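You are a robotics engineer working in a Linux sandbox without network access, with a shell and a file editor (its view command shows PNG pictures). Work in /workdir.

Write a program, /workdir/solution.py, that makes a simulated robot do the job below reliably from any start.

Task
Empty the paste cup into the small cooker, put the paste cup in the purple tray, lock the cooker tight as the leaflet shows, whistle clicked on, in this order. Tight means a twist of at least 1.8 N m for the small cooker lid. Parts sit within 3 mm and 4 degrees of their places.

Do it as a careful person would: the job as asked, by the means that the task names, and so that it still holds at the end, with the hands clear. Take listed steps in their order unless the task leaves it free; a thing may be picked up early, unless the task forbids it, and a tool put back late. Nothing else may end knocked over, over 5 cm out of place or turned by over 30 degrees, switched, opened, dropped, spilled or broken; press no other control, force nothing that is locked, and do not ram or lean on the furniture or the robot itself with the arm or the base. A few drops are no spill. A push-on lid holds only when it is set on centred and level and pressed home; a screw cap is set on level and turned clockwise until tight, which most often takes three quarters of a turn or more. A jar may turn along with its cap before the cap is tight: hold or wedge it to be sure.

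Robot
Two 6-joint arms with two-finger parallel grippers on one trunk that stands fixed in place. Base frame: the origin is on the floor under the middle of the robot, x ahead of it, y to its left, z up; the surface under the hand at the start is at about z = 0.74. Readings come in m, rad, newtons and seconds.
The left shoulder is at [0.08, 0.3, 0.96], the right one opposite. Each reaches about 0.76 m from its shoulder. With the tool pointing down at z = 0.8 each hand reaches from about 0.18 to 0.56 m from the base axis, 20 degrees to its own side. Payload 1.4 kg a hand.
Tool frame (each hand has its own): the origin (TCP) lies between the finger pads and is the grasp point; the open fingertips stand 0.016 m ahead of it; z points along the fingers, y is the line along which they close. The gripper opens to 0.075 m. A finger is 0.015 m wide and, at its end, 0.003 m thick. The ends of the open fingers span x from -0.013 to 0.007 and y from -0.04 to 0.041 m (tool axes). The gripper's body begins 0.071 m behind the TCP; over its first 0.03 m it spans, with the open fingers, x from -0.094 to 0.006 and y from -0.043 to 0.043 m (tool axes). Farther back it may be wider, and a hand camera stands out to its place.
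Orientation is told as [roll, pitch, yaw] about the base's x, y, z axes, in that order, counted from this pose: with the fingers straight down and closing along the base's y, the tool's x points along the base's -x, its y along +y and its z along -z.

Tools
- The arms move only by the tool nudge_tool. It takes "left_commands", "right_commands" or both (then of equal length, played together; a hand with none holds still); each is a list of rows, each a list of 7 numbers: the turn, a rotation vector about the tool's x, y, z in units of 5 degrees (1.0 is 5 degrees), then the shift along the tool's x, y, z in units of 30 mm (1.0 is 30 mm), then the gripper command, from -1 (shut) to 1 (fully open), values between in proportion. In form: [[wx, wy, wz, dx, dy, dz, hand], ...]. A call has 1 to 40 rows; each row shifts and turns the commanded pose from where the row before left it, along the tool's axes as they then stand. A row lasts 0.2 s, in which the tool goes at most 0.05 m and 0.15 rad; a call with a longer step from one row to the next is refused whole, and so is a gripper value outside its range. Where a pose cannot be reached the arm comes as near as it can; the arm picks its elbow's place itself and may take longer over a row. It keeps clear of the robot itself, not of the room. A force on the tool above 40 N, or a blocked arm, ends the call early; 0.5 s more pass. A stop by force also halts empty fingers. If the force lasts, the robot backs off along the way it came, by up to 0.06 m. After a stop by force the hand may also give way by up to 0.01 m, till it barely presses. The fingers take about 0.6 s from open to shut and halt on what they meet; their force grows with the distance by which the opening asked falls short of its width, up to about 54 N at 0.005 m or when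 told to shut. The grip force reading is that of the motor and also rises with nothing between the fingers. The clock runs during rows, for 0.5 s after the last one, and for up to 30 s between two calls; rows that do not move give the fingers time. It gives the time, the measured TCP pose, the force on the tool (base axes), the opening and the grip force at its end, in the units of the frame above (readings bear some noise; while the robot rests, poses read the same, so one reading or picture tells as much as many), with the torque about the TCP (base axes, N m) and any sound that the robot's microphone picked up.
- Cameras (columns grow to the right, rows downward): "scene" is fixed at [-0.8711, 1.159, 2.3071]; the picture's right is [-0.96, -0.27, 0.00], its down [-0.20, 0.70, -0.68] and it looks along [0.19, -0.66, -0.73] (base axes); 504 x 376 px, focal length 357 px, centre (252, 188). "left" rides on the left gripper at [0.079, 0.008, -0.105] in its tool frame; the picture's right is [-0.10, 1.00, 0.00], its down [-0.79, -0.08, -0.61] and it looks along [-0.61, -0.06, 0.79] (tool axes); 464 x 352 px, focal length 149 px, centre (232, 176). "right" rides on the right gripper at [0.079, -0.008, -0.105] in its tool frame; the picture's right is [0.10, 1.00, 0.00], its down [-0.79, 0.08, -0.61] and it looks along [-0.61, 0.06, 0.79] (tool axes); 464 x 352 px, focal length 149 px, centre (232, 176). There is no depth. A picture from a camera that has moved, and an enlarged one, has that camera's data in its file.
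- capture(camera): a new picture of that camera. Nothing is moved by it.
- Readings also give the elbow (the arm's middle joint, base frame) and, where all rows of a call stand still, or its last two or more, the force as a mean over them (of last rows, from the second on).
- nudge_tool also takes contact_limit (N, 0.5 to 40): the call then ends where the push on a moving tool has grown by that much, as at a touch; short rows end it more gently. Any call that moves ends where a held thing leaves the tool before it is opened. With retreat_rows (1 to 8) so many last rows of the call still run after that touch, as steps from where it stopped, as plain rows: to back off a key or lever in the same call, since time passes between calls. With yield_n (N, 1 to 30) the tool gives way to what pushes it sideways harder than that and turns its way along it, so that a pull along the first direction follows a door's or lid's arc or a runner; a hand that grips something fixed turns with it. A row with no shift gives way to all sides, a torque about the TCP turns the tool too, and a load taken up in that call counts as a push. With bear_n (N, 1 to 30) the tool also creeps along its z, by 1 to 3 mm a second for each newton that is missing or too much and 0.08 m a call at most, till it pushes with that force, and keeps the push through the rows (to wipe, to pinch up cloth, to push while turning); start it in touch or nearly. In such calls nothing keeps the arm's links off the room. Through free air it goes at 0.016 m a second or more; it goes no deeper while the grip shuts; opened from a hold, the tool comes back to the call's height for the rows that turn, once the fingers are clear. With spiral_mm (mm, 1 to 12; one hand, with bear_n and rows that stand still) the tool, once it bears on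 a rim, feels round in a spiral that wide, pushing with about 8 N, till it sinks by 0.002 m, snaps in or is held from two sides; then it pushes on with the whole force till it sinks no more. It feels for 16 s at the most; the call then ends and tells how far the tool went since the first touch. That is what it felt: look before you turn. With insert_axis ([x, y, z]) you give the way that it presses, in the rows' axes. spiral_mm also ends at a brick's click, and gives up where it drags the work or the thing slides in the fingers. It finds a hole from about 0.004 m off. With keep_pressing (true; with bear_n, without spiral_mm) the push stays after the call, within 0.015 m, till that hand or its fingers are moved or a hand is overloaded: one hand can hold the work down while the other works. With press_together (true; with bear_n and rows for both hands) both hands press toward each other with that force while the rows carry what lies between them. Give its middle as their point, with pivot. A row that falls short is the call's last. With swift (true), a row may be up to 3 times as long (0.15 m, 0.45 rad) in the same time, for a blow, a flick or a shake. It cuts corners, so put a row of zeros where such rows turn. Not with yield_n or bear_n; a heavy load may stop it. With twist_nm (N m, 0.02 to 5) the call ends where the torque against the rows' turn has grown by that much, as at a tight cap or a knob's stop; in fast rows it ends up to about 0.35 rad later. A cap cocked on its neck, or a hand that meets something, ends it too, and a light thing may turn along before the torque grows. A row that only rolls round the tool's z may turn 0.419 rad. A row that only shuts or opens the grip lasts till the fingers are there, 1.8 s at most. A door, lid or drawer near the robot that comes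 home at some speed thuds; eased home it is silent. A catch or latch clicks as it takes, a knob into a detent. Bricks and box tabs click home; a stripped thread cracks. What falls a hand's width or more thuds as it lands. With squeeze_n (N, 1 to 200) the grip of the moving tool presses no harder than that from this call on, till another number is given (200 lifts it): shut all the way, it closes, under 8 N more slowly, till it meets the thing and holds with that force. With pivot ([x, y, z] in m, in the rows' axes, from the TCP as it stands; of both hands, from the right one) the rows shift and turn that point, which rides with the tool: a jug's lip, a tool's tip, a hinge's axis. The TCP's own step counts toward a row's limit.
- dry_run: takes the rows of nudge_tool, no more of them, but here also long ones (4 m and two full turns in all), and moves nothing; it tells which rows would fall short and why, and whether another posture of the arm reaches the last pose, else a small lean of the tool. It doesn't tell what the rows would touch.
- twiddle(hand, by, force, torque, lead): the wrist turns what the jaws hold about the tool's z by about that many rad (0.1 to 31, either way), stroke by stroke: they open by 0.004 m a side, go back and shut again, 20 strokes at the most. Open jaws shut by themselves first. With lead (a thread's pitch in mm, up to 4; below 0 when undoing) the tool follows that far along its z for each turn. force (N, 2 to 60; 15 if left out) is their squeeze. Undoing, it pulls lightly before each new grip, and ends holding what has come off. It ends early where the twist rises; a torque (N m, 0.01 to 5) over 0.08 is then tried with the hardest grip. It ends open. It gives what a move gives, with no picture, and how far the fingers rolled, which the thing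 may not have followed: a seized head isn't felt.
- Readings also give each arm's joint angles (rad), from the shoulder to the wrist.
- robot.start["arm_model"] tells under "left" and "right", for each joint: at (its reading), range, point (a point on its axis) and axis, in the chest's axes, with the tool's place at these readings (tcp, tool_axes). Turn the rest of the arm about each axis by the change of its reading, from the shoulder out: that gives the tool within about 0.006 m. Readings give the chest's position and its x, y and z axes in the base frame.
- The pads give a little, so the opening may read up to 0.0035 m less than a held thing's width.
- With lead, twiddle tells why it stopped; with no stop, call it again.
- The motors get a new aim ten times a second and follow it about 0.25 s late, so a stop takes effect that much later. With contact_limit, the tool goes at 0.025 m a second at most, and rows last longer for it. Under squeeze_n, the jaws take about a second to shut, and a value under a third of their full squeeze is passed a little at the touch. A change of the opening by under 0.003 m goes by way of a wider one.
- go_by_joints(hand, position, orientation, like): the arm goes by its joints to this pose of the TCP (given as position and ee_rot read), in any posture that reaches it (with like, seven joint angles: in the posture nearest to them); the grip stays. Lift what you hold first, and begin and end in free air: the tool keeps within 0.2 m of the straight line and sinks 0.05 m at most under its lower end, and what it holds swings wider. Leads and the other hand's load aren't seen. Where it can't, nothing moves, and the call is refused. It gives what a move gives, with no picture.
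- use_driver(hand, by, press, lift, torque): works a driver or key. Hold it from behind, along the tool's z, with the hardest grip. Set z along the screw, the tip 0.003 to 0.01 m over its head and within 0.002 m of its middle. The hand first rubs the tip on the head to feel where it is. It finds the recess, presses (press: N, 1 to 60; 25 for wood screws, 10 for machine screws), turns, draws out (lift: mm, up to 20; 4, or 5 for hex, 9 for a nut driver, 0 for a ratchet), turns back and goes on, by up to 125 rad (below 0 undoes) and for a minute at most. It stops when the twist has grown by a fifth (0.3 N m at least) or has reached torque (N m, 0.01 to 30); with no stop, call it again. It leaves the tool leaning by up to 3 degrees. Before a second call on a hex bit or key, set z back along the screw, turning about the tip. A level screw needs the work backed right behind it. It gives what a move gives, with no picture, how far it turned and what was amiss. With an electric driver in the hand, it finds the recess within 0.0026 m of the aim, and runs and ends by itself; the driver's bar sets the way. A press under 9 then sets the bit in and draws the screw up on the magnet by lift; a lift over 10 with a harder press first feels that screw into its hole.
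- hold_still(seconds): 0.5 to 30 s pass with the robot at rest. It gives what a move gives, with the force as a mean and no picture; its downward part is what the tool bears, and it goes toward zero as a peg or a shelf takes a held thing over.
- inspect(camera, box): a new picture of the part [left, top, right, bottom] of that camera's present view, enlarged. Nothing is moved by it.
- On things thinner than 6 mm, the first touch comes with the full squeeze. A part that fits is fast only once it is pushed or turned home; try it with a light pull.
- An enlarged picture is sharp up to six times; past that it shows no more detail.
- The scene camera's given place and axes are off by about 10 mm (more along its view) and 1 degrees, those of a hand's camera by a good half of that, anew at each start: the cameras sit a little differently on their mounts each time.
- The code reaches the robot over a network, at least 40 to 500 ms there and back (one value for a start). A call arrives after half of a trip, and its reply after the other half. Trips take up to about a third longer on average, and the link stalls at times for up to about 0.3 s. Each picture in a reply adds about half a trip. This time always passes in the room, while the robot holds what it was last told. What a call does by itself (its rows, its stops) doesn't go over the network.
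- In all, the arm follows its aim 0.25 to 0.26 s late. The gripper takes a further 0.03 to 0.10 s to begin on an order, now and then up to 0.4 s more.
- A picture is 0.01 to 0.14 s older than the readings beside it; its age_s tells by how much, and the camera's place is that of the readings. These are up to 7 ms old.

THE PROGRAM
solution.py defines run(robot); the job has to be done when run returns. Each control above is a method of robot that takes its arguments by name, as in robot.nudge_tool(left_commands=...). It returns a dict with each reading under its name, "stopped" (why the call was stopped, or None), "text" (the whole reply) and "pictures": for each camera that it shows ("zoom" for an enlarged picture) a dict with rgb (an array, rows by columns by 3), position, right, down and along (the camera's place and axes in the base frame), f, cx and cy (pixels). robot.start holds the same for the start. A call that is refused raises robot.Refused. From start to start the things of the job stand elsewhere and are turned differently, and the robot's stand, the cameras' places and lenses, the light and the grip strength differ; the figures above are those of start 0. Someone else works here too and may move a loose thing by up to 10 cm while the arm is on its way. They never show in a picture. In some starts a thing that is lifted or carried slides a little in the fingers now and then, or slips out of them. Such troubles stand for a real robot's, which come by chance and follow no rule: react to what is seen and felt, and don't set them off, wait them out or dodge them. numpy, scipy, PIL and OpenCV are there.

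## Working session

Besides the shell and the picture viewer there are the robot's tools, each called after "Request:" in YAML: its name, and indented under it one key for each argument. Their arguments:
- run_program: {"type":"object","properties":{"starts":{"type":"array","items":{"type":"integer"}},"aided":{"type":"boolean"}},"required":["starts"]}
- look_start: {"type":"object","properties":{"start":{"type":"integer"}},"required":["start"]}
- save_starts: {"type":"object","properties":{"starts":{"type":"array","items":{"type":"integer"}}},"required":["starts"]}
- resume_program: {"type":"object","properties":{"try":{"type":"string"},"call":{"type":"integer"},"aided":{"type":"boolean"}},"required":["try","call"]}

Start 0 reads:
time_s: 0.0
left_position: [0.3975, 0.3005, 0.884]
left_ee_rot: [-0.014, -0.007, -0.005]
left_contact_force: [0.2, -0.8, 0.1]
left_wrist_torque: [0.04, 0.0, 0.01]
left_width: 0.0751
left_grip_force: 0.1
left_joint angles: [-0.007, 0.464, 0.0, 1.635, 1.037, 1.557, -0.01]
left_elbow: [0.1992, 0.3005, 1.1943]
right_position: [0.3978, -0.298, 0.8841]
right_ee_rot: [0.009, -0.009, 0.012]
right_contact_force: [0.2, -0.1, 0.1]
right_wrist_torque: [-0.01, 0.0, 0.0]
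right_width: 0.0752
right_grip_force: 0.0
right_joint angles: [0.003, 0.463, 0.0, 1.635, 1.035, 1.562, -0.009]
right_elbow: [0.1975, -0.2993, 1.1998]
chest position: [-0.0, 0.0, 0.9599]
chest axes: [[1.0, 0.0, 0.0], [0.0, 1.0, 0.0], [0.0, 0.0, 1.0]]
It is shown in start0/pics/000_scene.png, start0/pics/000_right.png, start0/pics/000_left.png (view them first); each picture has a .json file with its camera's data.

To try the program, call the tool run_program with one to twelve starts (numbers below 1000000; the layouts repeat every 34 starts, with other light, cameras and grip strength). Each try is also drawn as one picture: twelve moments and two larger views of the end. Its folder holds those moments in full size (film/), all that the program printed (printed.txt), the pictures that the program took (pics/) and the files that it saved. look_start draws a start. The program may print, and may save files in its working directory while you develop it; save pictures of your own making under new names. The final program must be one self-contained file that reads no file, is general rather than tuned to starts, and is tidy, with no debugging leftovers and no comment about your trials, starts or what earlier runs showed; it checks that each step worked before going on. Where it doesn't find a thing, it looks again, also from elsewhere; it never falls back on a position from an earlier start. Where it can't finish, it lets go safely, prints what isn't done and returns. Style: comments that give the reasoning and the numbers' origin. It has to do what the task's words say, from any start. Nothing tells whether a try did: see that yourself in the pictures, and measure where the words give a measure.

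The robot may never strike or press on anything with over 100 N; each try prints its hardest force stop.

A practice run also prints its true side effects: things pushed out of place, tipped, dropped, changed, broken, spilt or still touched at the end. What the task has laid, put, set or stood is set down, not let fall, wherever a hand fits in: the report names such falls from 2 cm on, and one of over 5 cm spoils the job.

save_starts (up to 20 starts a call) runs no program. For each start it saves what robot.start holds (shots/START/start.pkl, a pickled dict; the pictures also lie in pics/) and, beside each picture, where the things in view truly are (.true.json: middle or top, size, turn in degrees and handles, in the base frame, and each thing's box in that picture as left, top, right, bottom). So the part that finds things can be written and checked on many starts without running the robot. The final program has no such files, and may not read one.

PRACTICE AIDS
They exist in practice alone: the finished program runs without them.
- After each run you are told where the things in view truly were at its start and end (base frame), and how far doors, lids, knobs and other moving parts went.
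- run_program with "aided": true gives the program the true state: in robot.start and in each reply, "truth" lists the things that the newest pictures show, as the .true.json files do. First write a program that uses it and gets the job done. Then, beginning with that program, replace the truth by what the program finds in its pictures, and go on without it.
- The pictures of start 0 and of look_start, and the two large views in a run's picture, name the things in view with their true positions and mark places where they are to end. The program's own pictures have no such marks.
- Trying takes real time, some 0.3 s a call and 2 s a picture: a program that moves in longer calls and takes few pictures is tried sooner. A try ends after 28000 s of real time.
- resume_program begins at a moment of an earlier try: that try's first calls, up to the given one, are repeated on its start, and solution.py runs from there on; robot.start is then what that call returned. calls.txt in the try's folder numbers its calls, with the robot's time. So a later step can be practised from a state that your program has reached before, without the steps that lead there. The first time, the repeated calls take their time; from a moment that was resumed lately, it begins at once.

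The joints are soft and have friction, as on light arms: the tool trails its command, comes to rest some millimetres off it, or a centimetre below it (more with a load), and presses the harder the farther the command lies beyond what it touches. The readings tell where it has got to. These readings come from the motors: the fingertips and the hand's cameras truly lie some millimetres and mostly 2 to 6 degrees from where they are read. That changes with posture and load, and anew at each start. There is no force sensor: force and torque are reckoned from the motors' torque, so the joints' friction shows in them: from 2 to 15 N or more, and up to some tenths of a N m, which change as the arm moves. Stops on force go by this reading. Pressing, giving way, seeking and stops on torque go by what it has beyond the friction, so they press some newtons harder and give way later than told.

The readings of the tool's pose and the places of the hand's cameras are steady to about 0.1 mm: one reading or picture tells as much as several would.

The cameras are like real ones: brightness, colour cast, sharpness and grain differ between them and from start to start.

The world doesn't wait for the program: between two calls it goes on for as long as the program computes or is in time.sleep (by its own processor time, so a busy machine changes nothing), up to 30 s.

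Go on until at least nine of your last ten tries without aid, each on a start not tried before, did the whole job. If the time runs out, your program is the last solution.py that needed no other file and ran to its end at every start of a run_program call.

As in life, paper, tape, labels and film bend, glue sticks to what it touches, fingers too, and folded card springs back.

```bash
cd /workdir; ls -laR . | head -50; cat start0/pics/*.json; nproc; free -g; python3 -V
```

```text
.:
total 16
drwxr-xr-x  4 agent agent 4096 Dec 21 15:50 .
drwxr-xr-x 22 root  root  4096 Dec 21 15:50 ..
drwxr-xr-x  2 agent agent 4096 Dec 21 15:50 pics
drwxr-xr-x  3 agent agent 4096 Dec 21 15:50 start0

./pics:
total 8
drwxr-xr-x 2 agent agent 4096 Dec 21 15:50 .
drwxr-xr-x 4 agent agent 4096 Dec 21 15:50 ..

./start0:
total 12
drwxr-xr-x 3 agent agent 4096 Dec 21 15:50 .
drwxr-xr-x 4 agent agent 4096 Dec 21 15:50 ..
drwxr-xr-x 2 agent agent 4096 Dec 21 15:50 pics

./start0/pics:
total 768
drwxr-xr-x 2 agent agent   4096 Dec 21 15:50 .
drwxr-xr-x 3 agent agent   4096 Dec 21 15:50 ..
-rw-r--r-- 1 agent agent    198 Jan  1  1970 000_left.json
-rw-r--r-- 1 agent agent 216990 Jan  1  1970 000_left.png
-rw-r--r-- 1 agent agent    198 Jan  1  1970 000_right.json
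-rw-r--r-- 1 agent agent 229547 Jan  1  1970 000_right.png
-rw-r--r-- 1 agent agent    199 Jan  1  1970 000_scene.json
-rw-r--r-- 1 agent agent 311738 Jan  1  1970 000_scene.png
{"position": [0.3168, 0.3094, 0.988], "right": [0.1015, 0.9947, -0.0138], "down": [0.7829, -0.0713, 0.6181], "along": [0.6138, -0.0736, -0.786], "f": 148.6, "cx": 232.0, "cy": 176.0, "age_s": 0.019}{"position": [0.3181, -0.3084, 0.9881], "right": [-0.1097, 0.994, 0.0074], "down": [0.7811, 0.0816, 0.6191], "along": [0.6148, 0.0737, -0.7853], "f": 148.6, "cx": 232.0, "cy": 176.0, "age_s": 0.036}{"position": [-0.8711, 1.159, 2.3071], "right": [-0.9617, -0.2741, 0.0], "down": [-0.2005, 0.7035, -0.6819], "along": [0.1869, -0.6557, -0.7315], "f": 357.2, "cx": 252.0, "cy": 188.0, "age_s": 0.039}2
               total        used        free      shared  buff/cache   available
Mem:               3           0           3           0           0           3
Swap:              0           0           0
Python 3.13.15
```

View /workdir/start0/pics/000_scene.png

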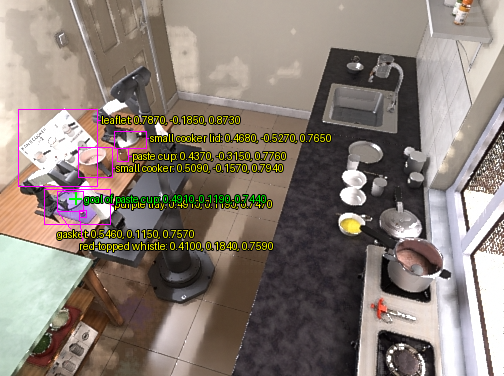

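View /workdir/start0/pics/000_right.png

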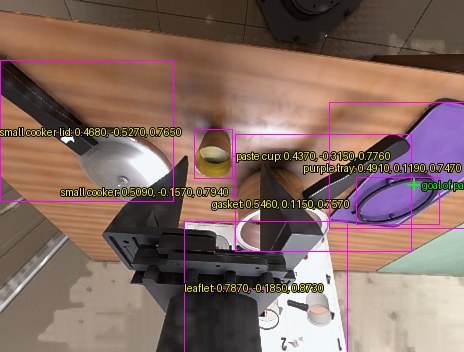

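View /workdir/start0/pics/000_left.png

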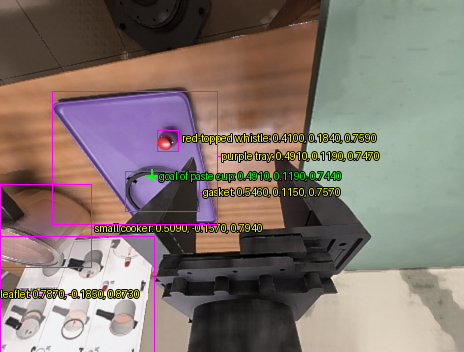

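Request:
save_starts:
  starts: [0,1,2,3,4,5,6,7,8,9,10,11,12,13,14,15,16,17,18,19]

```text
shots/0: start.pkl, pics/000_scene.true.json, pics/000_right.true.json, pics/000_left.true.json
shots/1: start.pkl, pics/000_scene.true.json, pics/000_right.true.json, pics/000_left.true.json
shots/2: start.pkl, pics/000_scene.true.json, pics/000_right.true.json, pics/000_left.true.json
shots/3: start.pkl, pics/000_scene.true.json, pics/000_right.true.json, pics/000_left.true.json
shots/4: start.pkl, pics/000_scene.true.json, pics/000_right.true.json, pics/000_left.true.json
shots/5: start.pkl, pics/000_scene.true.json, pics/000_right.true.json, pics/000_left.true.json
shots/6: start.pkl, pics/000_scene.true.json, pics/000_right.true.json, pics/000_left.true.json
shots/7: start.pkl, pics/000_scene.true.json, pics/000_right.true.json, pics/000_left.true.json
shots/8: start.pkl, pics/000_scene.true.json, pics/000_right.true.json, pics/000_left.true.json
shots/9: start.pkl, pics/000_scene.true.json, pics/000_right.true.json, pics/000_left.true.json
shots/10: start.pkl, pics/000_scene.true.json, pics/000_right.true.json, pics/000_left.true.json
shots/11: start.pkl, pics/000_scene.true.json, pics/000_right.true.json, pics/000_left.true.json
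shots/12: start.pkl, pics/000_scene.true.json, pics/000_right.true.json, pics/000_left.true.json
shots/13: start.pkl, pics/000_scene.true.json, pics/000_right.true.json, pics/000_left.true.json
shots/14: start.pkl, pics/000_scene.true.json, pics/000_right.true.json, pics/000_left.true.json
shots/15: start.pkl, pics/000_scene.true.json, pics/000_right.true.json, pics/000_left.true.json
shots/16: start.pkl, pics/000_scene.true.json, pics/000_right.true.json, pics/000_left.true.json
shots/17: start.pkl, pics/000_scene.true.json, pics/000_right.true.json, pics/000_left.true.json
shots/18: start.pkl, pics/000_scene.true.json, pics/000_right.true.json, pics/000_left.true.json
shots/19: start.pkl, pics/000_scene.true.json, pics/000_right.true.json, pics/000_left.true.json
```

Request:
look_start:
  start: 1

```text
time_s: 0.0
left_position: [0.3971, 0.3048, 0.8842]
left_ee_rot: [0.012, -0.005, -0.005]
left_contact_force: [0.8, -0.6, 0.2]
left_wrist_torque: [-0.01, 0.0, 0.0]
left_width: 0.075
left_grip_force: 0.0
left_joint angles: [-0.007, 0.463, 0.0, 1.635, 1.038, 1.583, -0.012]
left_elbow: [0.1955, 0.3003, 1.1961]
right_position: [0.3967, -0.3031, 0.8838]
right_ee_rot: [-0.005, -0.005, 0.007]
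right_contact_force: [0.5, -0.5, -0.6]
right_wrist_torque: [-0.01, 0.01, -0.02]
right_width: 0.0751
right_grip_force: 0.1
right_joint angles: [-0.005, 0.463, 0.0, 1.637, 1.037, 1.576, -0.012]
right_elbow: [0.1975, -0.2999, 1.1954]
chest position: [-0.0, -0.0, 0.96]
chest axes: [[1.0, 0.0, 0.0], [0.0, 1.0, 0.0], [0.0, 0.0, 1.0]]
pictures: runs/002_start1/pics/000_scene.png, runs/002_start1/pics/000_right.png, runs/002_start1/pics/000_left.png
```

Request:
save_starts:
  starts: [20,21,22,23,24,25,26,27,28,29,30,31,32,33,34,35,36,37,38,39]

```text
shots/20: start.pkl, pics/000_scene.true.json, pics/000_right.true.json, pics/000_left.true.json
shots/21: start.pkl, pics/000_scene.true.json, pics/000_right.true.json, pics/000_left.true.json
shots/22: start.pkl, pics/000_scene.true.json, pics/000_right.true.json, pics/000_left.true.json
shots/23: start.pkl, pics/000_scene.true.json, pics/000_right.true.json, pics/000_left.true.json
shots/24: start.pkl, pics/000_scene.true.json, pics/000_right.true.json, pics/000_left.true.json
shots/25: start.pkl, pics/000_scene.true.json, pics/000_right.true.json, pics/000_left.true.json
shots/26: start.pkl, pics/000_scene.true.json, pics/000_right.true.json, pics/000_left.true.json
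shots/27: start.pkl, pics/000_scene.true.json, pics/000_right.true.json, pics/000_left.true.json
shots/28: start.pkl, pics/000_scene.true.json, pics/000_right.true.json, pics/000_left.true.json
shots/29: start.pkl, pics/000_scene.true.json, pics/000_right.true.json, pics/000_left.true.json
shots/30: start.pkl, pics/000_scene.true.json, pics/000_right.true.json, pics/000_left.true.json
shots/31: start.pkl, pics/000_scene.true.json, pics/000_right.true.json, pics/000_left.true.json
shots/32: start.pkl, pics/000_scene.true.json, pics/000_right.true.json, pics/000_left.true.json
shots/33: start.pkl, pics/000_scene.true.json, pics/000_right.true.json, pics/000_left.true.json
shots/34: start.pkl, pics/000_scene.true.json, pics/000_right.true.json, pics/000_left.true.json
shots/35: start.pkl, pics/000_scene.true.json, pics/000_right.true.json, pics/000_left.true.json
shots/36: start.pkl, pics/000_scene.true.json, pics/000_right.true.json, pics/000_left.true.json
shots/37: start.pkl, pics/000_scene.true.json, pics/000_right.true.json, pics/000_left.true.json
shots/38: start.pkl, pics/000_scene.true.json, pics/000_right.true.json, pics/000_left.true.json
shots/39: start.pkl, pics/000_scene.true.json, pics/000_right.true.json, pics/000_left.true.json
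```

```bash
cd /workdir; ls -R shots/0 runs; cat shots/0/pics/000_scene.true.json; echo; cat shots/0/pics/000_right.true.json; python3 -c "
import pickle
d=pickle.load(open('shots/0/start.pkl','rb'))
for k,v in d.items():
    if k=='pictures':
        for c,p in v.items(): print(c,{a:(b if a!='rgb' else b.shape) for a,b in p.items()})
    else: print(k,repr(v))
"; pip list 2>/dev/null
```

```text
runs:
002_start1

runs/002_start1:
pics

runs/002_start1/pics:
000_left.json
000_left.png
000_right.json
000_right.png
000_scene.json
000_scene.png

shots/0:
pics
start.pkl

shots/0/pics:
000_left.json
000_left.png
000_left.true.json
000_right.json
000_right.png
000_right.true.json
000_scene.json
000_scene.png
000_scene.true.json
{"time_s": 0.0, "things": [{"name": "paste cup", "centre": [0.437, -0.315, 0.776], "size": [0.056, 0.056, 0.072], "yaw": -90.0, "tilt": 0, "foot_top_z": [0.74, 0.812], "box": [117, 148, 128, 161]}, {"name": "small cooker", "centre": [0.509, -0.157, 0.794], "size": [0.32, 0.169, 0.108], "yaw": 150.0, "tilt": 0, "foot_top_z": [0.74, 0.848], "box": [78, 147, 112, 177]}, {"name": "kanji tray", "top": [0.491, 0.119, 0.744], "size": [0.21, 0.3], "yaw": -93.0}, {"name": "gasket", "centre": [0.546, 0.115, 0.757], "size": [0.161, 0.161, 0.006], "yaw": -93.0, "tilt": 0, "foot_top_z": [0.754, 0.76], "box": [57, 191, 83, 211]}, {"name": "small cooker lid", "centre": [0.468, -0.527, 0.765], "size": [0.304, 0.179, 0.05], "yaw": -145.0, "tilt": 0, "foot_top_z": [0.74, 0.79], "box": [114, 131, 146, 148]}, {"name": "red-topped whistle", "centre": [0.41, 0.184, 0.759], "size": [0.028, 0.028, 0.031], "yaw": 87.0, "tilt": 0, "foot_top_z": [0.744, 0.775], "box": [79, 210, 86, 217]}, {"name": "purple tray", "centre": [0.491, 0.119, 0.747], "size": [0.22, 0.31, 0.014], "yaw":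 -93.0, "tilt": 0, "foot_top_z": [0.74, 0.754], "box": [44, 189, 110, 224]}, {"name": "leaflet", "centre": [0.787, -0.185, 0.873], "size": [0.42, 0.193, 0.265], "yaw": -90.0, "tilt": 0, "foot_top_z": [0.74, 1.005], "box": [18, 109, 97, 186]}]}
{"time_s": 0.0, "things": [{"name": "paste cup", "centre": [0.437, -0.315, 0.776], "size": [0.056, 0.056, 0.072], "yaw": -90.0, "tilt": 0, "foot_top_z": [0.74, 0.812], "box": [194, 129, 232, 178]}, {"name": "small cooker", "centre": [0.509, -0.157, 0.794], "size": [0.32, 0.169, 0.108], "yaw": 150.0, "tilt": 0, "foot_top_z": [0.74, 0.848], "box": [235, 134, 411, 251]}, {"name": "kanji tray", "top": [0.491, 0.119, 0.744], "size": [0.21, 0.3], "yaw": -93.0}, {"name": "gasket", "centre": [0.546, 0.115, 0.757], "size": [0.161, 0.161, 0.006], "yaw": -93.0, "tilt": 0, "foot_top_z": [0.754, 0.76], "box": [356, 177, 439, 224]}, {"name": "small cooker lid", "centre": [0.468, -0.527, 0.765], "size": [0.304, 0.179, 0.05], "yaw": -145.0, "tilt": 0, "foot_top_z": [0.74, 0.79], "box": [0, 60, 173, 201]}, {"name": "red-topped whistle", "centre": [0.41, 0.184, 0.759], "size": [0.028, 0.028, 0.031], "yaw": 87.0, "tilt": 0, "foot_top_z": [0.744, 0.775]}, {"name": "purple tray", "centre": [0.491, 0.119, 0.747], "size": [0.22, 0.31, 0.014], "yaw": -93.0, "tilt": 0, "foot_top_z": [0.74, 0.754], "box": [329, 102, 464, 228]}, {"name": "leaflet", "centre": [0.787, -0.185, 0.873], "size": [0.42, 0.193, 0.265], "yaw": -90.0, "tilt": 0, "foot_top_z": [0.74, 1.005], "box": [184, 221, 347, 352]}]}stopped None
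text 'time_s: 0.0\nleft_position: [0.3975, 0.3005, 0.884]\nleft_ee_rot: [-0.014, -0.007, -0.005]\nleft_contact_force: [0.2, -0.8, 0.1]\nleft_wrist_torque: [0.04, 0.0, 0.01]\nleft_width: 0.0751\nleft_grip_force: 0.1\nleft_joint angles: [-0.007, 0.464, 0.0, 1.635, 1.037, 1.557, -0.01]\nleft_elbow: [0.1992, 0.3005, 1.1943]\nright_position: [0.3978, -0.298, 0.8841]\nright_ee_rot: [0.009, -0.009, 0.012]\nright_contact_force: [0.2, -0.1, 0.1]\nright_wrist_torque: [-0.01, 0.0, 0.0]\nright_width: 0.0752\nright_grip_force: 0.0\nright_joint angles: [0.003, 0.463, 0.0, 1.635, 1.035, 1.562, -0.009]\nright_elbow: [0.1975, -0.2993, 1.1998]\nchest position: [-0.0, 0.0, 0.9599]\nchest axes: [[1.0, 0.0, 0.0], [0.0, 1.0, 0.0], [0.0, 0.0, 1.0]]'
time_s 0.0
left_position [0.3975, 0.3005, 0.884]
left_ee_rot [-0.014, -0.007, -0.005]
left_contact_force [0.2, -0.8, 0.1]
left_wrist_torque [0.04, 0.0, 0.01]
left_width 0.0751
left_grip_force 0.1
left_joint angles [-0.007, 0.464, 0.0, 1.635, 1.037, 1.557, -0.01]
left_elbow [0.1992, 0.3005, 1.1943]
right_position [0.3978, -0.298, 0.8841]
right_ee_rot [0.009, -0.009, 0.012]
right_contact_force [0.2, -0.1, 0.1]
right_wrist_torque [-0.01, 0.0, 0.0]
right_width 0.0752
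right_grip_force 0.0
right_joint angles [0.003, 0.463, 0.0, 1.635, 1.035, 1.562, -0.009]
right_elbow [0.1975, -0.2993, 1.1998]
chest position [-0.0, 0.0, 0.9599]
chest axes [[1.0, 0.0, 0.0], [0.0, 1.0, 0.0], [0.0, 0.0, 1.0]]
scene {'position': array([-0.8711,  1.159 ,  2.3071]), 'right': array([-0.9617, -0.2741,  0.    ]), 'down': array([-0.2005,  0.7035, -0.6819]), 'along': array([ 0.1869, -0.6557, -0.7315]), 'f': 357.2, 'cx': 252.0, 'cy': 188.0, 'age_s': 0.039, 'rgb': (376, 504, 3)}
right {'position': array([ 0.3181, -0.3084,  0.9881]), 'right': array([-0.1097,  0.994 ,  0.0074]), 'down': array([0.7811, 0.0816, 0.6191]), 'along': array([ 0.6148,  0.0737, -0.7853]), 'f': 148.6, 'cx': 232.0, 'cy': 176.0, 'age_s': 0.036, 'rgb': (352, 464, 3)}
left {'position': array([0.3168, 0.3094, 0.988 ]), 'right': array([ 0.1015,  0.9947, -0.0138]), 'down': array([ 0.7829, -0.0713,  0.6181]), 'along': array([ 0.6138, -0.0736, -0.786 ]), 'f': 148.6, 'cx': 232.0, 'cy': 176.0, 'age_s': 0.019, 'rgb': (352, 464, 3)}
arm_model {'left': {'at': [-0.00681, 0.46356, 0.0, 1.63468, 1.03707, 1.55718, -0.01134], 'range': [[-2.58309, 3.01942], [-1.53589, 2.05949], [0.0, 0.0], [0.03491, 3.05433], [-1.53589, 1.53589], [0.03491, 3.10669], [-2.05949, 2.05949]], 'point': [[0.06, 0.3, -0.0409], [0.08, 0.3001, 0.0], [0.08, 0.3001, 0.0], [0.1981, 0.3009, 0.2361], [0.4399, 0.3026, 0.1646], [0.4799, 0.3029, 0.0909], [0.4406, 0.3021, 0.0553]], 'axis': [[0.0, 0.0, -1.0], [-0.0068, 1.0, 0.0], [0.0, 0.0, 0.0], [-0.0068, 1.0, 0.0], [-0.0068, 1.0, 0.0], [1.0, 0.0068, 0.0062], [-0.0063, 0.0135, 0.9999]], 'slides': [False, False, False, False, False, False, False], 'tcp': [0.3974, 0.3005, -0.0759], 'tool_axes': [[-1.0, 0.0044, -0.0063], [0.0045, 0.9999, -0.0135], [0.0063, -0.0135, -0.9999]]}, 'right': {'at': [0.00262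, 0.46304, 0.0, 1.63502, 1.03515, 1.56155, -0.00942], 'range': [[-2.58309, 3.01942], [-1.53589, 2.05949], [0.0, 0.0], [0.03491, 3.05433], [-1.53589, 1.53589], [0.03491, 3.10669], [-2.05949, 2.05949]], 'point': [[0.06, -0.3, -0.0409], [0.08, -0.2999, 0.0], [0.08, -0.2999, 0.0], [0.1979, -0.2996, 0.2362], [0.4398, -0.299, 0.1647], [0.48, -0.2989, 0.0911], [0.4407, -0.2987, 0.0554]], 'axis': [[0.0, 0.0, 1.0], [-0.0026, 1.0, 0.0], [0.0, 0.0, 0.0], [-0.0026, 1.0, 0.0], [-0.0026, 1.0, 0.0], [-1.0, -0.0026, -0.0083], [0.0082, 0.0092, -0.9999]], 'slides': [False, False, False, False, False, False, False], 'tcp': [0.3978, -0.298, -0.0759], 'tool_axes': [[-0.9999, -0.012, -0.0084], [-0.012, 0.9999, 0.0091], [0.0082, 0.0092, -0.9999]]}}
```

```bash
cd /workdir; mkdir -p tools tmp; cat > tools/tab.py <<'E'
import json,pickle,glob
for s in range(40):
    t=json.load(open(f'shots/{s}/pics/000_scene.true.json'))['things']
    d=pickle.load(open(f'shots/{s}/start.pkl','rb'))
    print('==',s,d['left_position'],d['right_position'],d['pictures']['scene']['position'],d['pictures']['scene']['f'],d['pictures']['left']['f'], d['text'].split('\n')[-2])
    for o in t:
        print('   ',o['name'],o.get('centre',o.get('top')),o['size'],o['yaw'],o.get('tilt'),o.get('foot_top_z'),{k:v for k,v in o.items() if k not in('name','centre','top','size','yaw','tilt','foot_top_z','box')} or '')
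E
python3 tools/tab.py | head -150
```

```text
== 0 [0.3975, 0.3005, 0.884] [0.3978, -0.298, 0.8841] [-0.8711  1.159   2.3071] 357.2 148.6 chest position: [-0.0, 0.0, 0.9599]
    paste cup [0.437, -0.315, 0.776] [0.056, 0.056, 0.072] -90.0 0 [0.74, 0.812] 
    small cooker [0.509, -0.157, 0.794] [0.32, 0.169, 0.108] 150.0 0 [0.74, 0.848] 
    kanji tray [0.491, 0.119, 0.744] [0.21, 0.3] -93.0 None None 
    gasket [0.546, 0.115, 0.757] [0.161, 0.161, 0.006] -93.0 0 [0.754, 0.76] 
    small cooker lid [0.468, -0.527, 0.765] [0.304, 0.179, 0.05] -145.0 0 [0.74, 0.79] 
    red-topped whistle [0.41, 0.184, 0.759] [0.028, 0.028, 0.031] 87.0 0 [0.744, 0.775] 
    purple tray [0.491, 0.119, 0.747] [0.22, 0.31, 0.014] -93.0 0 [0.74, 0.754] 
    leaflet [0.787, -0.185, 0.873] [0.42, 0.193, 0.265] -90.0 0 [0.74, 1.005] 
== 1 [0.3971, 0.3048, 0.8842] [0.3967, -0.3031, 0.8838] [-0.7218 -1.5584  2.1032] 352.6 148.6 chest position: [-0.0, -0.0, 0.96]
    paste cup [0.46, -0.208, 0.776] [0.056, 0.056, 0.072] -113.0 0 [0.74, 0.812] 
    small cooker [0.488, -0.067, 0.794] [0.32, 0.169, 0.108] 1.0 0 [0.74, 0.848] 
    kanji tray [0.471, 0.299, 0.744] [0.21, 0.3] 178.0 None None 
    gasket [0.469, 0.244, 0.757] [0.161, 0.161, 0.006] 178.0 0 [0.754, 0.76] 
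    small cooker lid [0.519, -0.365, 0.765] [0.304, 0.179, 0.05] -178.0 0 [0.74, 0.79] 
    red-topped whistle [0.533, 0.382, 0.759] [0.028, 0.028, 0.031] -2.0 0 [0.744, 0.775] 
    purple tray [0.471, 0.299, 0.747] [0.22, 0.31, 0.014] 178.0 0 [0.74, 0.754] 
    leaflet [0.787, -0.085, 0.873] [0.42, 0.193, 0.265] -90.0 0 [0.74, 1.005] 
== 2 [0.3971, 0.3, 0.8839] [0.3967, -0.2993, 0.8839] [-0.3451 -1.7907  2.0804] 367.2 148.6 chest position: [0.0001, 0.0001, 0.9601]
    paste cup [0.444, -0.33, 0.776] [0.056, 0.056, 0.072] -97.0 0 [0.74, 0.812] 
    small cooker [0.509, -0.157, 0.794] [0.32, 0.169, 0.108] 150.0 0 [0.74, 0.848] 
    kanji tray [0.479, 0.125, 0.744] [0.21, 0.3] 89.0 None None 
    gasket [0.424, 0.126, 0.757] [0.161, 0.161, 0.006] 89.0 0 [0.754, 0.76] 
    small cooker lid [0.52, -0.529, 0.765] [0.304, 0.179, 0.05] -172.0 0 [0.74, 0.79] 
    red-topped whistle [0.563, 0.064, 0.759] [0.028, 0.028, 0.031] -91.0 0 [0.744, 0.775] 
    purple tray [0.479, 0.125, 0.747] [0.22, 0.31, 0.014] 89.0 0 [0.74, 0.754] 
    leaflet [0.787, -0.185, 0.873] [0.42, 0.193, 0.265] -90.0 0 [0.74, 1.005] 
== 3 [0.398, 0.3011, 0.884] [0.3968, -0.3012, 0.884] [-0.449   0.9664  2.1528] 264.0 148.6 chest position: [-0.0001, 0.0003, 0.9602]
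    paste cup [0.408, -0.316, 0.776] [0.056, 0.056, 0.072] -90.0 0 [0.74, 0.812] 
    small cooker [0.45, -0.155, 0.794] [0.32, 0.169, 0.108] 152.0 0 [0.74, 0.848] 
    kanji tray [0.503, 0.22, 0.744] [0.21, 0.3] -176.0 None None 
    gasket [0.507, 0.165, 0.757] [0.161, 0.161, 0.006] -176.0 0 [0.754, 0.76] 
    small cooker lid [0.434, -0.514, 0.765] [0.304, 0.179, 0.05] -26.0 0 [0.74, 0.79] 
    red-topped whistle [0.557, 0.308, 0.759] [0.028, 0.028, 0.031] 4.0 0 [0.744, 0.775] 
    purple tray [0.503, 0.22, 0.747] [0.22, 0.31, 0.014] -176.0 0 [0.74, 0.754] 
    leaflet [0.737, -0.185, 0.873] [0.42, 0.193, 0.265] -90.0 0 [0.74, 1.005] 
== 4 [0.3967, 0.2997, 0.8838] [0.3973, -0.3009, 0.8843] [-0.741   0.9893  2.1291] 275.3 148.6 chest position: [0.0001, -0.0002, 0.96]
    paste cup [0.378, -0.295, 0.776] [0.056, 0.056, 0.072] -91.0 0 [0.74, 0.812] 
    small cooker [0.459, -0.107, 0.794] [0.32, 0.169, 0.108] 150.0 0 [0.74, 0.848] 
    kanji tray [0.444, 0.246, 0.744] [0.21, 0.3] -171.0 None None 
    gasket [0.453, 0.192, 0.757] [0.161, 0.161, 0.006] -171.0 0 [0.754, 0.76] 
    small cooker lid [0.454, -0.471, 0.765] [0.304, 0.179, 0.05] 176.0 0 [0.74, 0.79] 
    red-topped whistle [0.49, 0.34, 0.759] [0.028, 0.028, 0.031] 9.0 0 [0.744, 0.775] 
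    purple tray [0.444, 0.246, 0.747] [0.22, 0.31, 0.014] -171.0 0 [0.74, 0.754] 
    leaflet [0.737, -0.135, 0.873] [0.42, 0.193, 0.265] -90.0 0 [0.74, 1.005] 
== 5 [0.3971, 0.3008, 0.8837] [0.3969, -0.3006, 0.8844] [-0.4396 -1.8454  2.0259] 359.5 148.6 chest position: [0.0, 0.0, 0.96]
    paste cup [0.458, -0.315, 0.776] [0.056, 0.056, 0.072] -94.0 0 [0.74, 0.812] 
    small cooker [0.464, -0.131, 0.794] [0.32, 0.169, 0.108] 179.0 0 [0.74, 0.848] 
    kanji tray [0.533, 0.192, 0.744] [0.21, 0.3] -173.0 None None 
    gasket [0.54, 0.138, 0.757] [0.161, 0.161, 0.006] -173.0 0 [0.754, 0.76] 
    small cooker lid [0.482, -0.557, 0.765] [0.304, 0.179, 0.05] 127.0 0 [0.74, 0.79] 
    red-topped whistle [0.582, 0.284, 0.759] [0.028, 0.028, 0.031] 7.0 0 [0.744, 0.775] 
    purple tray [0.533, 0.192, 0.747] [0.22, 0.31, 0.014] -173.0 0 [0.74, 0.754] 
    leaflet [0.788, -0.211, 0.873] [0.42, 0.193, 0.265] -88.0 0 [0.74, 1.005] 
== 6 [0.3978, 0.3054, 0.8841] [0.3985, -0.3011, 0.8848] [-1.0624 -1.7886  1.7824] 340.8 148.6 chest position: [-0.0, 0.0001, 0.9599]
    paste cup [0.361, -0.23, 0.776] [0.056, 0.056, 0.072] -79.0 0 [0.74, 0.812] 
    small cooker [0.409, -0.057, 0.794] [0.32, 0.169, 0.108] 150.0 0 [0.74, 0.848] 
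    kanji tray [0.46, 0.363, 0.744] [0.21, 0.3] 99.0 None None 
    gasket [0.405, 0.354, 0.757] [0.161, 0.161, 0.006] 99.0 0 [0.754, 0.76] 
    small cooker lid [0.456, -0.487, 0.765] [0.304, 0.179, 0.05] -8.0 0 [0.74, 0.79] 
    red-topped whistle [0.553, 0.317, 0.759] [0.028, 0.028, 0.031] -81.0 0 [0.744, 0.775] 
    purple tray [0.46, 0.363, 0.747] [0.22, 0.31, 0.014] 99.0 0 [0.74, 0.754] 
    leaflet [0.687, -0.085, 0.873] [0.42, 0.193, 0.265] -90.0 0 [0.74, 1.005] 
== 7 [0.3064, 0.5545, 0.8864] [0.3974, -0.2965, 0.8835] [-0.9243  1.0672  2.0788] 295.3 148.6 chest position: [-0.0002, -0.0, 0.9601]
    paste cup [0.443, -0.171, 0.776] [0.056, 0.056, 0.072] -85.0 0 [0.74, 0.812] 
    small cooker [0.503, -0.011, 0.794] [0.32, 0.169, 0.108] 153.0 0 [0.74, 0.848] 
    gasket [0.483, 0.397, 0.757] [0.161, 0.161, 0.006] 101.0 0 [0.754, 0.76] 
    small cooker lid [0.501, -0.331, 0.765] [0.304, 0.179, 0.05] 176.0 0 [0.74, 0.79] 
    red-topped whistle [0.632, 0.365, 0.759] [0.028, 0.028, 0.031] -79.0 0 [0.744, 0.775] 
    purple tray [0.537, 0.408, 0.747] [0.22, 0.31, 0.014] 101.0 0 [0.74, 0.754] 
== 8 [0.3982, 0.3044, 0.8843] [0.3979, -0.3007, 0.8838] [-1.1164  0.8146  2.1389] 315.5 148.6 chest position: [0.0001, 0.0, 0.9601]
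    paste cup [0.419, -0.271, 0.776] [0.056, 0.056, 0.072] 165.0 0 [0.74, 0.812] 
    small cooker [0.405, -0.082, 0.794] [0.32, 0.169, 0.108] -169.0 0 [0.74, 0.848] 
    kanji tray [0.43, 0.248, 0.744] [0.21, 0.3] -157.0 None None 
    gasket [0.451, 0.198, 0.757] [0.161, 0.161, 0.006] -157.0 0 [0.754, 0.76] 
    small cooker lid [0.441, -0.5, 0.765] [0.304, 0.179, 0.05] 33.0 0 [0.74, 0.79] 
    red-topped whistle [0.453, 0.35, 0.759] [0.028, 0.028, 0.031] 23.0 0 [0.744, 0.775] 
    purple tray [0.43, 0.248, 0.747] [0.22, 0.31, 0.014] -157.0 0 [0.74, 0.754] 
    leaflet [0.723, -0.112, 0.873] [0.42, 0.193, 0.265] -88.0 0 [0.74, 1.005] 
== 9 [0.3969, 0.3036, 0.8837] [0.3973, -0.3009, 0.8844] [-0.8473 -1.2034  2.0015] 283.5 148.6 chest position: [0.0, -0.0002, 0.9599]
    paste cup [0.437, -0.315, 0.776] [0.056, 0.056, 0.072] -90.0 0 [0.74, 0.812] 
    small cooker [0.509, -0.157, 0.794] [0.32, 0.169, 0.108] 150.0 0 [0.74, 0.848] 
    kanji tray [0.565, 0.213, 0.744] [0.21, 0.3] -109.0 None None 
    gasket [0.617, 0.195, 0.757] [0.161, 0.161, 0.006] -109.0 0 [0.754, 0.76] 
    small cooker lid [0.515, -0.448, 0.765] [0.304, 0.179, 0.05] 180.0 0 [0.74, 0.79] 
    red-topped whistle [0.503, 0.297, 0.759] [0.028, 0.028, 0.031] 71.0 0 [0.744, 0.775] 
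    purple tray [0.565, 0.213, 0.747] [0.22, 0.31, 0.014] -109.0 0 [0.74, 0.754] 
    leaflet [0.787, -0.185, 0.873] [0.42, 0.193, 0.265] -90.0 0 [0.74, 1.005] 
== 10 [0.3973, 0.2979, 0.8842] [0.3971, -0.2967, 0.8838] [ 0.0298 -0.003   1.4781] 214.8 148.6 chest axes: [[1.0, 0.0, 0.0], [0.0, 1.0, 0.0], [0.0, 0.0, 1.0]]
    paste cup [0.395, -0.183, 0.776] [0.056, 0.056, 0.072] -85.0 0 [0.74, 0.812] 
    small cooker [0.459, -0.007, 0.794] [0.32, 0.169, 0.108] 150.0 0 [0.74, 0.848] 
    kanji tray [0.452, 0.349, 0.744] [0.21, 0.3] -171.0 None None 
    gasket [0.461, 0.295, 0.757] [0.161, 0.161, 0.006] -171.0 0 [0.754, 0.76] 
    small cooker lid [0.527, -0.431, 0.765] [0.304, 0.179, 0.05] 18.0 0 [0.74, 0.79] 
    red-topped whistle [0.498, 0.442, 0.759] [0.028, 0.028, 0.031] 9.0 0 [0.744, 0.775] 
    purple tray [0.452, 0.349, 0.747] [0.22, 0.31, 0.014] -171.0 0 [0.74, 0.754] 
    leaflet [0.737, -0.035, 0.873] [0.42, 0.193, 0.265] -90.0 0 [0.74, 1.005] 
== 11 [0.2514, 0.6016, 0.8864] [0.3979, -0.3044, 0.8844] [-1.2461  0.8929  2.0937] 269.7 148.6 chest position: [0.0001, -0.0001, 0.9598]
    paste cup [0.268, -0.098, 0.776] [0.056, 0.056, 0.072] -88.0 0 [0.74, 0.812] 
    small cooker [0.369, 0.065, 0.794] [0.32, 0.169, 0.108] -174.0 0 [0.74, 0.848] 
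    kanji tray [0.416, 0.439, 0.744] [0.21, 0.3] -92.0 None None 
    gasket [0.471, 0.438, 0.757] [0.161, 0.161, 0.006] -92.0 0 [0.754, 0.76] 
    small cooker lid [0.398, -0.32, 0.765] [0.304, 0.179, 0.05] -82.0 0 [0.74, 0.79] 
    red-topped whistle [0.332, 0.502, 0.759] [0.028, 0.028, 0.031] 88.0 0 [0.744, 0.775] 
    purple tray [0.416, 0.439, 0.747] [0.22, 0.31, 0.014] -92.0 0 [0.74, 0.754] 
    leaflet [0.671, 0.003, 0.873] [0.42, 0.193, 0.265] -90.0 0 [0.74, 1.005] 
== 12 [0.3019, 0.5585, 0.8858] [0.3971, -0.2957, 0.8836] [ 0.0207 -0.0049  1.4702] 202.9 148.6 chest axes: [[1.0, 0.0, 0.0], [0.0, 1.0, 0.0], [0.0, 0.0, 1.0]]
    paste cup [0.448, -0.17, 0.776] [0.056, 0.056, 0.072] -87.0 0 [0.74, 0.812] 
    small cooker [0.509, -0.007, 0.794] [0.32, 0.169, 0.108] 150.0 0 [0.74, 0.848] 
    kanji tray [0.532, 0.387, 0.744] [0.21, 0.3] -92.0 None None 
    gasket [0.587, 0.385, 0.757] [0.161, 0.161, 0.006] -92.0 0 [0.754, 0.76] 
    small cooker lid [0.481, -0.316, 0.765] [0.304, 0.179, 0.05] -176.0 0 [0.74, 0.79] 
    red-topped whistle [0.449, 0.449, 0.759] [0.028, 0.028, 0.031] 88.0 0 [0.744, 0.775] 
    purple tray [0.532, 0.387, 0.747] [0.22, 0.31, 0.014] -92.0 0 [0.74, 0.754] 
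== 13 [0.398, 0.3019, 0.8843] [0.3974, -0.3037, 0.8839] [-1.2963  0.7755  1.9355] 280.0 148.6 chest position: [-0.0001, 0.0, 0.9601]
    paste cup [0.437, -0.265, 0.776] [0.056, 0.056, 0.072] -90.0 0 [0.74, 0.812] 
    small cooker [0.509, -0.107, 0.794] [0.32, 0.169, 0.108] 150.0 0 [0.74, 0.848] 
    kanji tray [0.542, 0.276, 0.744] [0.21, 0.3] 102.0 None None 
    gasket [0.488, 0.265, 0.757] [0.161, 0.161, 0.006] 102.0 0 [0.754, 0.76] 
    small cooker lid [0.505, -0.479, 0.765] [0.304, 0.179, 0.05] -84.0 0 [0.74, 0.79] 
    red-topped whistle [0.638, 0.235, 0.759] [0.028, 0.028, 0.031] -78.0 0 [0.744, 0.775] 
    purple tray [0.542, 0.276, 0.747] [0.22, 0.31, 0.014] 102.0 0 [0.74, 0.754] 
    leaflet [0.787, -0.135, 0.873] [0.42, 0.193, 0.265] -90.0 0 [0.74, 1.005] 
== 14 [0.3976, 0.3005, 0.8883] [0.398, -0.304, 0.8844] [-1.2413  0.9829  1.8914] 328.2 148.6 chest position: [-0.0002, -0.0001, 0.9599]
    paste cup [0.414, -0.152, 0.776] [0.056, 0.056, 0.072] -164.0 0 [0.74, 0.812] 
    small cooker [0.492, 0.029, 0.794] [0.32, 0.169, 0.108] -18.0 0 [0.74, 0.848] 
    kanji tray [0.524, 0.351, 0.744] [0.21, 0.3] 175.0 None None 
    gasket [0.52, 0.296, 0.757] [0.161, 0.161, 0.006] 175.0 0 [0.754, 0.76] 
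    small cooker lid [0.524, -0.388, 0.765] [0.304, 0.179, 0.05] 107.0 0 [0.74, 0.79] 
    red-topped whistle [0.591, 0.431, 0.759] [0.028, 0.028, 0.031] -5.0 0 [0.744, 0.775] 
    purple tray [0.524, 0.351, 0.747] [0.22, 0.31, 0.014] 175.0 0 [0.74, 0.754] 
== 15 [0.3967, 0.3014, 0.8842] [0.3979, -0.304, 0.8842] [ 3.7100e-02 -1.0000e-03  1.4859e+00] 217.8 148.6 chest axes: [[1.0, 0.0, 0.0], [0.0, 1.0, 0.0], [0.0, 0.0, 1.0]]
    paste cup [0.446, -0.179, 0.776] [0.056, 0.056, 0.072] -81.0 0 [0.74, 0.812] 
    small cooker [0.509, -0.007, 0.794] [0.32, 0.169, 0.108] 150.0 0 [0.74, 0.848] 
    kanji tray [0.485, 0.351, 0.744] [0.21, 0.3] 157.0 None None 
    gasket [0.463, 0.3, 0.757] [0.161, 0.161, 0.006] 157.0 0 [0.754, 0.76] 
    small cooker lid [0.448, -0.407, 0.765] [0.304, 0.179, 0.05] -91.0 0 [0.74, 0.79] 
    purple tray [0.485, 0.351, 0.747] [0.22, 0.31, 0.014] 157.0 0 [0.74, 0.754] 
== 16 [0.3969, 0.3014, 0.8842] [0.397, -0.3002, 0.8839] [-0.9601  1.1393  1.73  ] 263.7 148.6 chest position: [-0.0001, 0.0001, 0.96]
    paste cup [0.457, -0.297, 0.776] [0.056, 0.056, 0.072] -73.0 0 [0.74, 0.812] 
    small cooker [0.499, -0.115, 0.794] [0.32, 0.169, 0.108] 175.0 0 [0.74, 0.848] 
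    kanji tray [0.499, 0.164, 0.744] [0.21, 0.3] -179.0 None None 
    gasket [0.5, 0.109, 0.757] [0.161, 0.161, 0.006] -179.0 0 [0.754, 0.76] 
    small cooker lid [0.482, -0.455, 0.765] [0.304, 0.179, 0.05] 179.0 0 [0.74, 0.79] 
    red-topped whistle [0.558, 0.25, 0.759] [0.028, 0.028, 0.031] 1.0 0 [0.744, 0.775] 
    purple tray [0.499, 0.164, 0.747] [0.22, 0.31, 0.014] -179.0 0 [0.74, 0.754] 
    leaflet [0.787, -0.185, 0.873] [0.42, 0.193, 0.265] -90.0 0 [0.74, 1.005] 
== 17 [0.397, 0.3008, 0.8844] [0.397, -0.3001, 0.8841] [-1.0049 -1.4848  2.1899] 348.4 148.6 chest position: [0.0001, -0.0001, 0.9601]
    paste cup [0.355, -0.273, 0.776] [0.056, 0.056, 0.072] -90.0 0 [0.74, 0.812] 
    small cooker [0.409, -0.107, 0.794] [0.32, 0.169, 0.108] 150.0 0 [0.74, 0.848] Traceback (most recent call last):
  File "/workdir/tools/tab.py", line 7, in <module>
    print('   ',o['name'],o.get('centre',o.get('top')),o['size'],o['yaw'],o.get('tilt'),o.get('foot_top_z'),{k:v for k,v in o.items() if k not in('name','centre','top','size','yaw','tilt','foot_top_z','box')} or '')
    ~~~~~^^^^^^^^^^^^^^^^^^^^^^^^^^^^^^^^^^^^^^^^^^^^^^^^^^^^^^^^^^^^^^^^^^^^^^^^^^^^^^^^^^^^^^^^^^^^^^^^^^^^^^^^^^^^^^^^^^^^^^^^^^^^^^^^^^^^^^^^^^^^^^^^^^^^^^^^^^^^^^^^^^^^^^^^^^^^^^^^^^^^^^^^^^^^^^^^^^^^^^^^^^^^^^
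BrokenPipeError: [Errno 32] Broken pipe
```

```bash
cd /workdir; cat > tools/mont.py <<'E'
import sys
from PIL import Image, ImageDraw
def mont(files,out,cols=3,scale=1.0,labels=None):
    ims=[Image.open(f).convert('RGB') if isinstance(f,str) else Image.fromarray(f) for f in files]
    w=int(max(i.width for i in ims)*scale);h=int(max(i.height for i in ims)*scale)
    rows=(len(ims)+cols-1)//cols
    M=Image.new('RGB',(w*cols,h*rows))
    for k,i in enumerate(ims):
        i=i.resize((int(i.width*scale),int(i.height*scale)),Image.LANCZOS)
        lab=labels[k] if labels else (files[k][-28:] if isinstance(files[k],str) else str(k))
        ImageDraw.Draw(i).text((2,2),lab,fill=(255,255,0))
        M.paste(i,((k%cols)*w,(k//cols)*h))
    M.save(out)
if __name__=='__main__':
    mont(sys.argv[4:],sys.argv[1],int(sys.argv[2]),float(sys.argv[3]))
E
python3 tools/mont.py tmp/m.png 3 1 $(for s in 1 2 3 4; do echo shots/$s/pics/000_scene.png shots/$s/pics/000_right.png shots/$s/pics/000_left.png; done)
```

```text
(no output)
```

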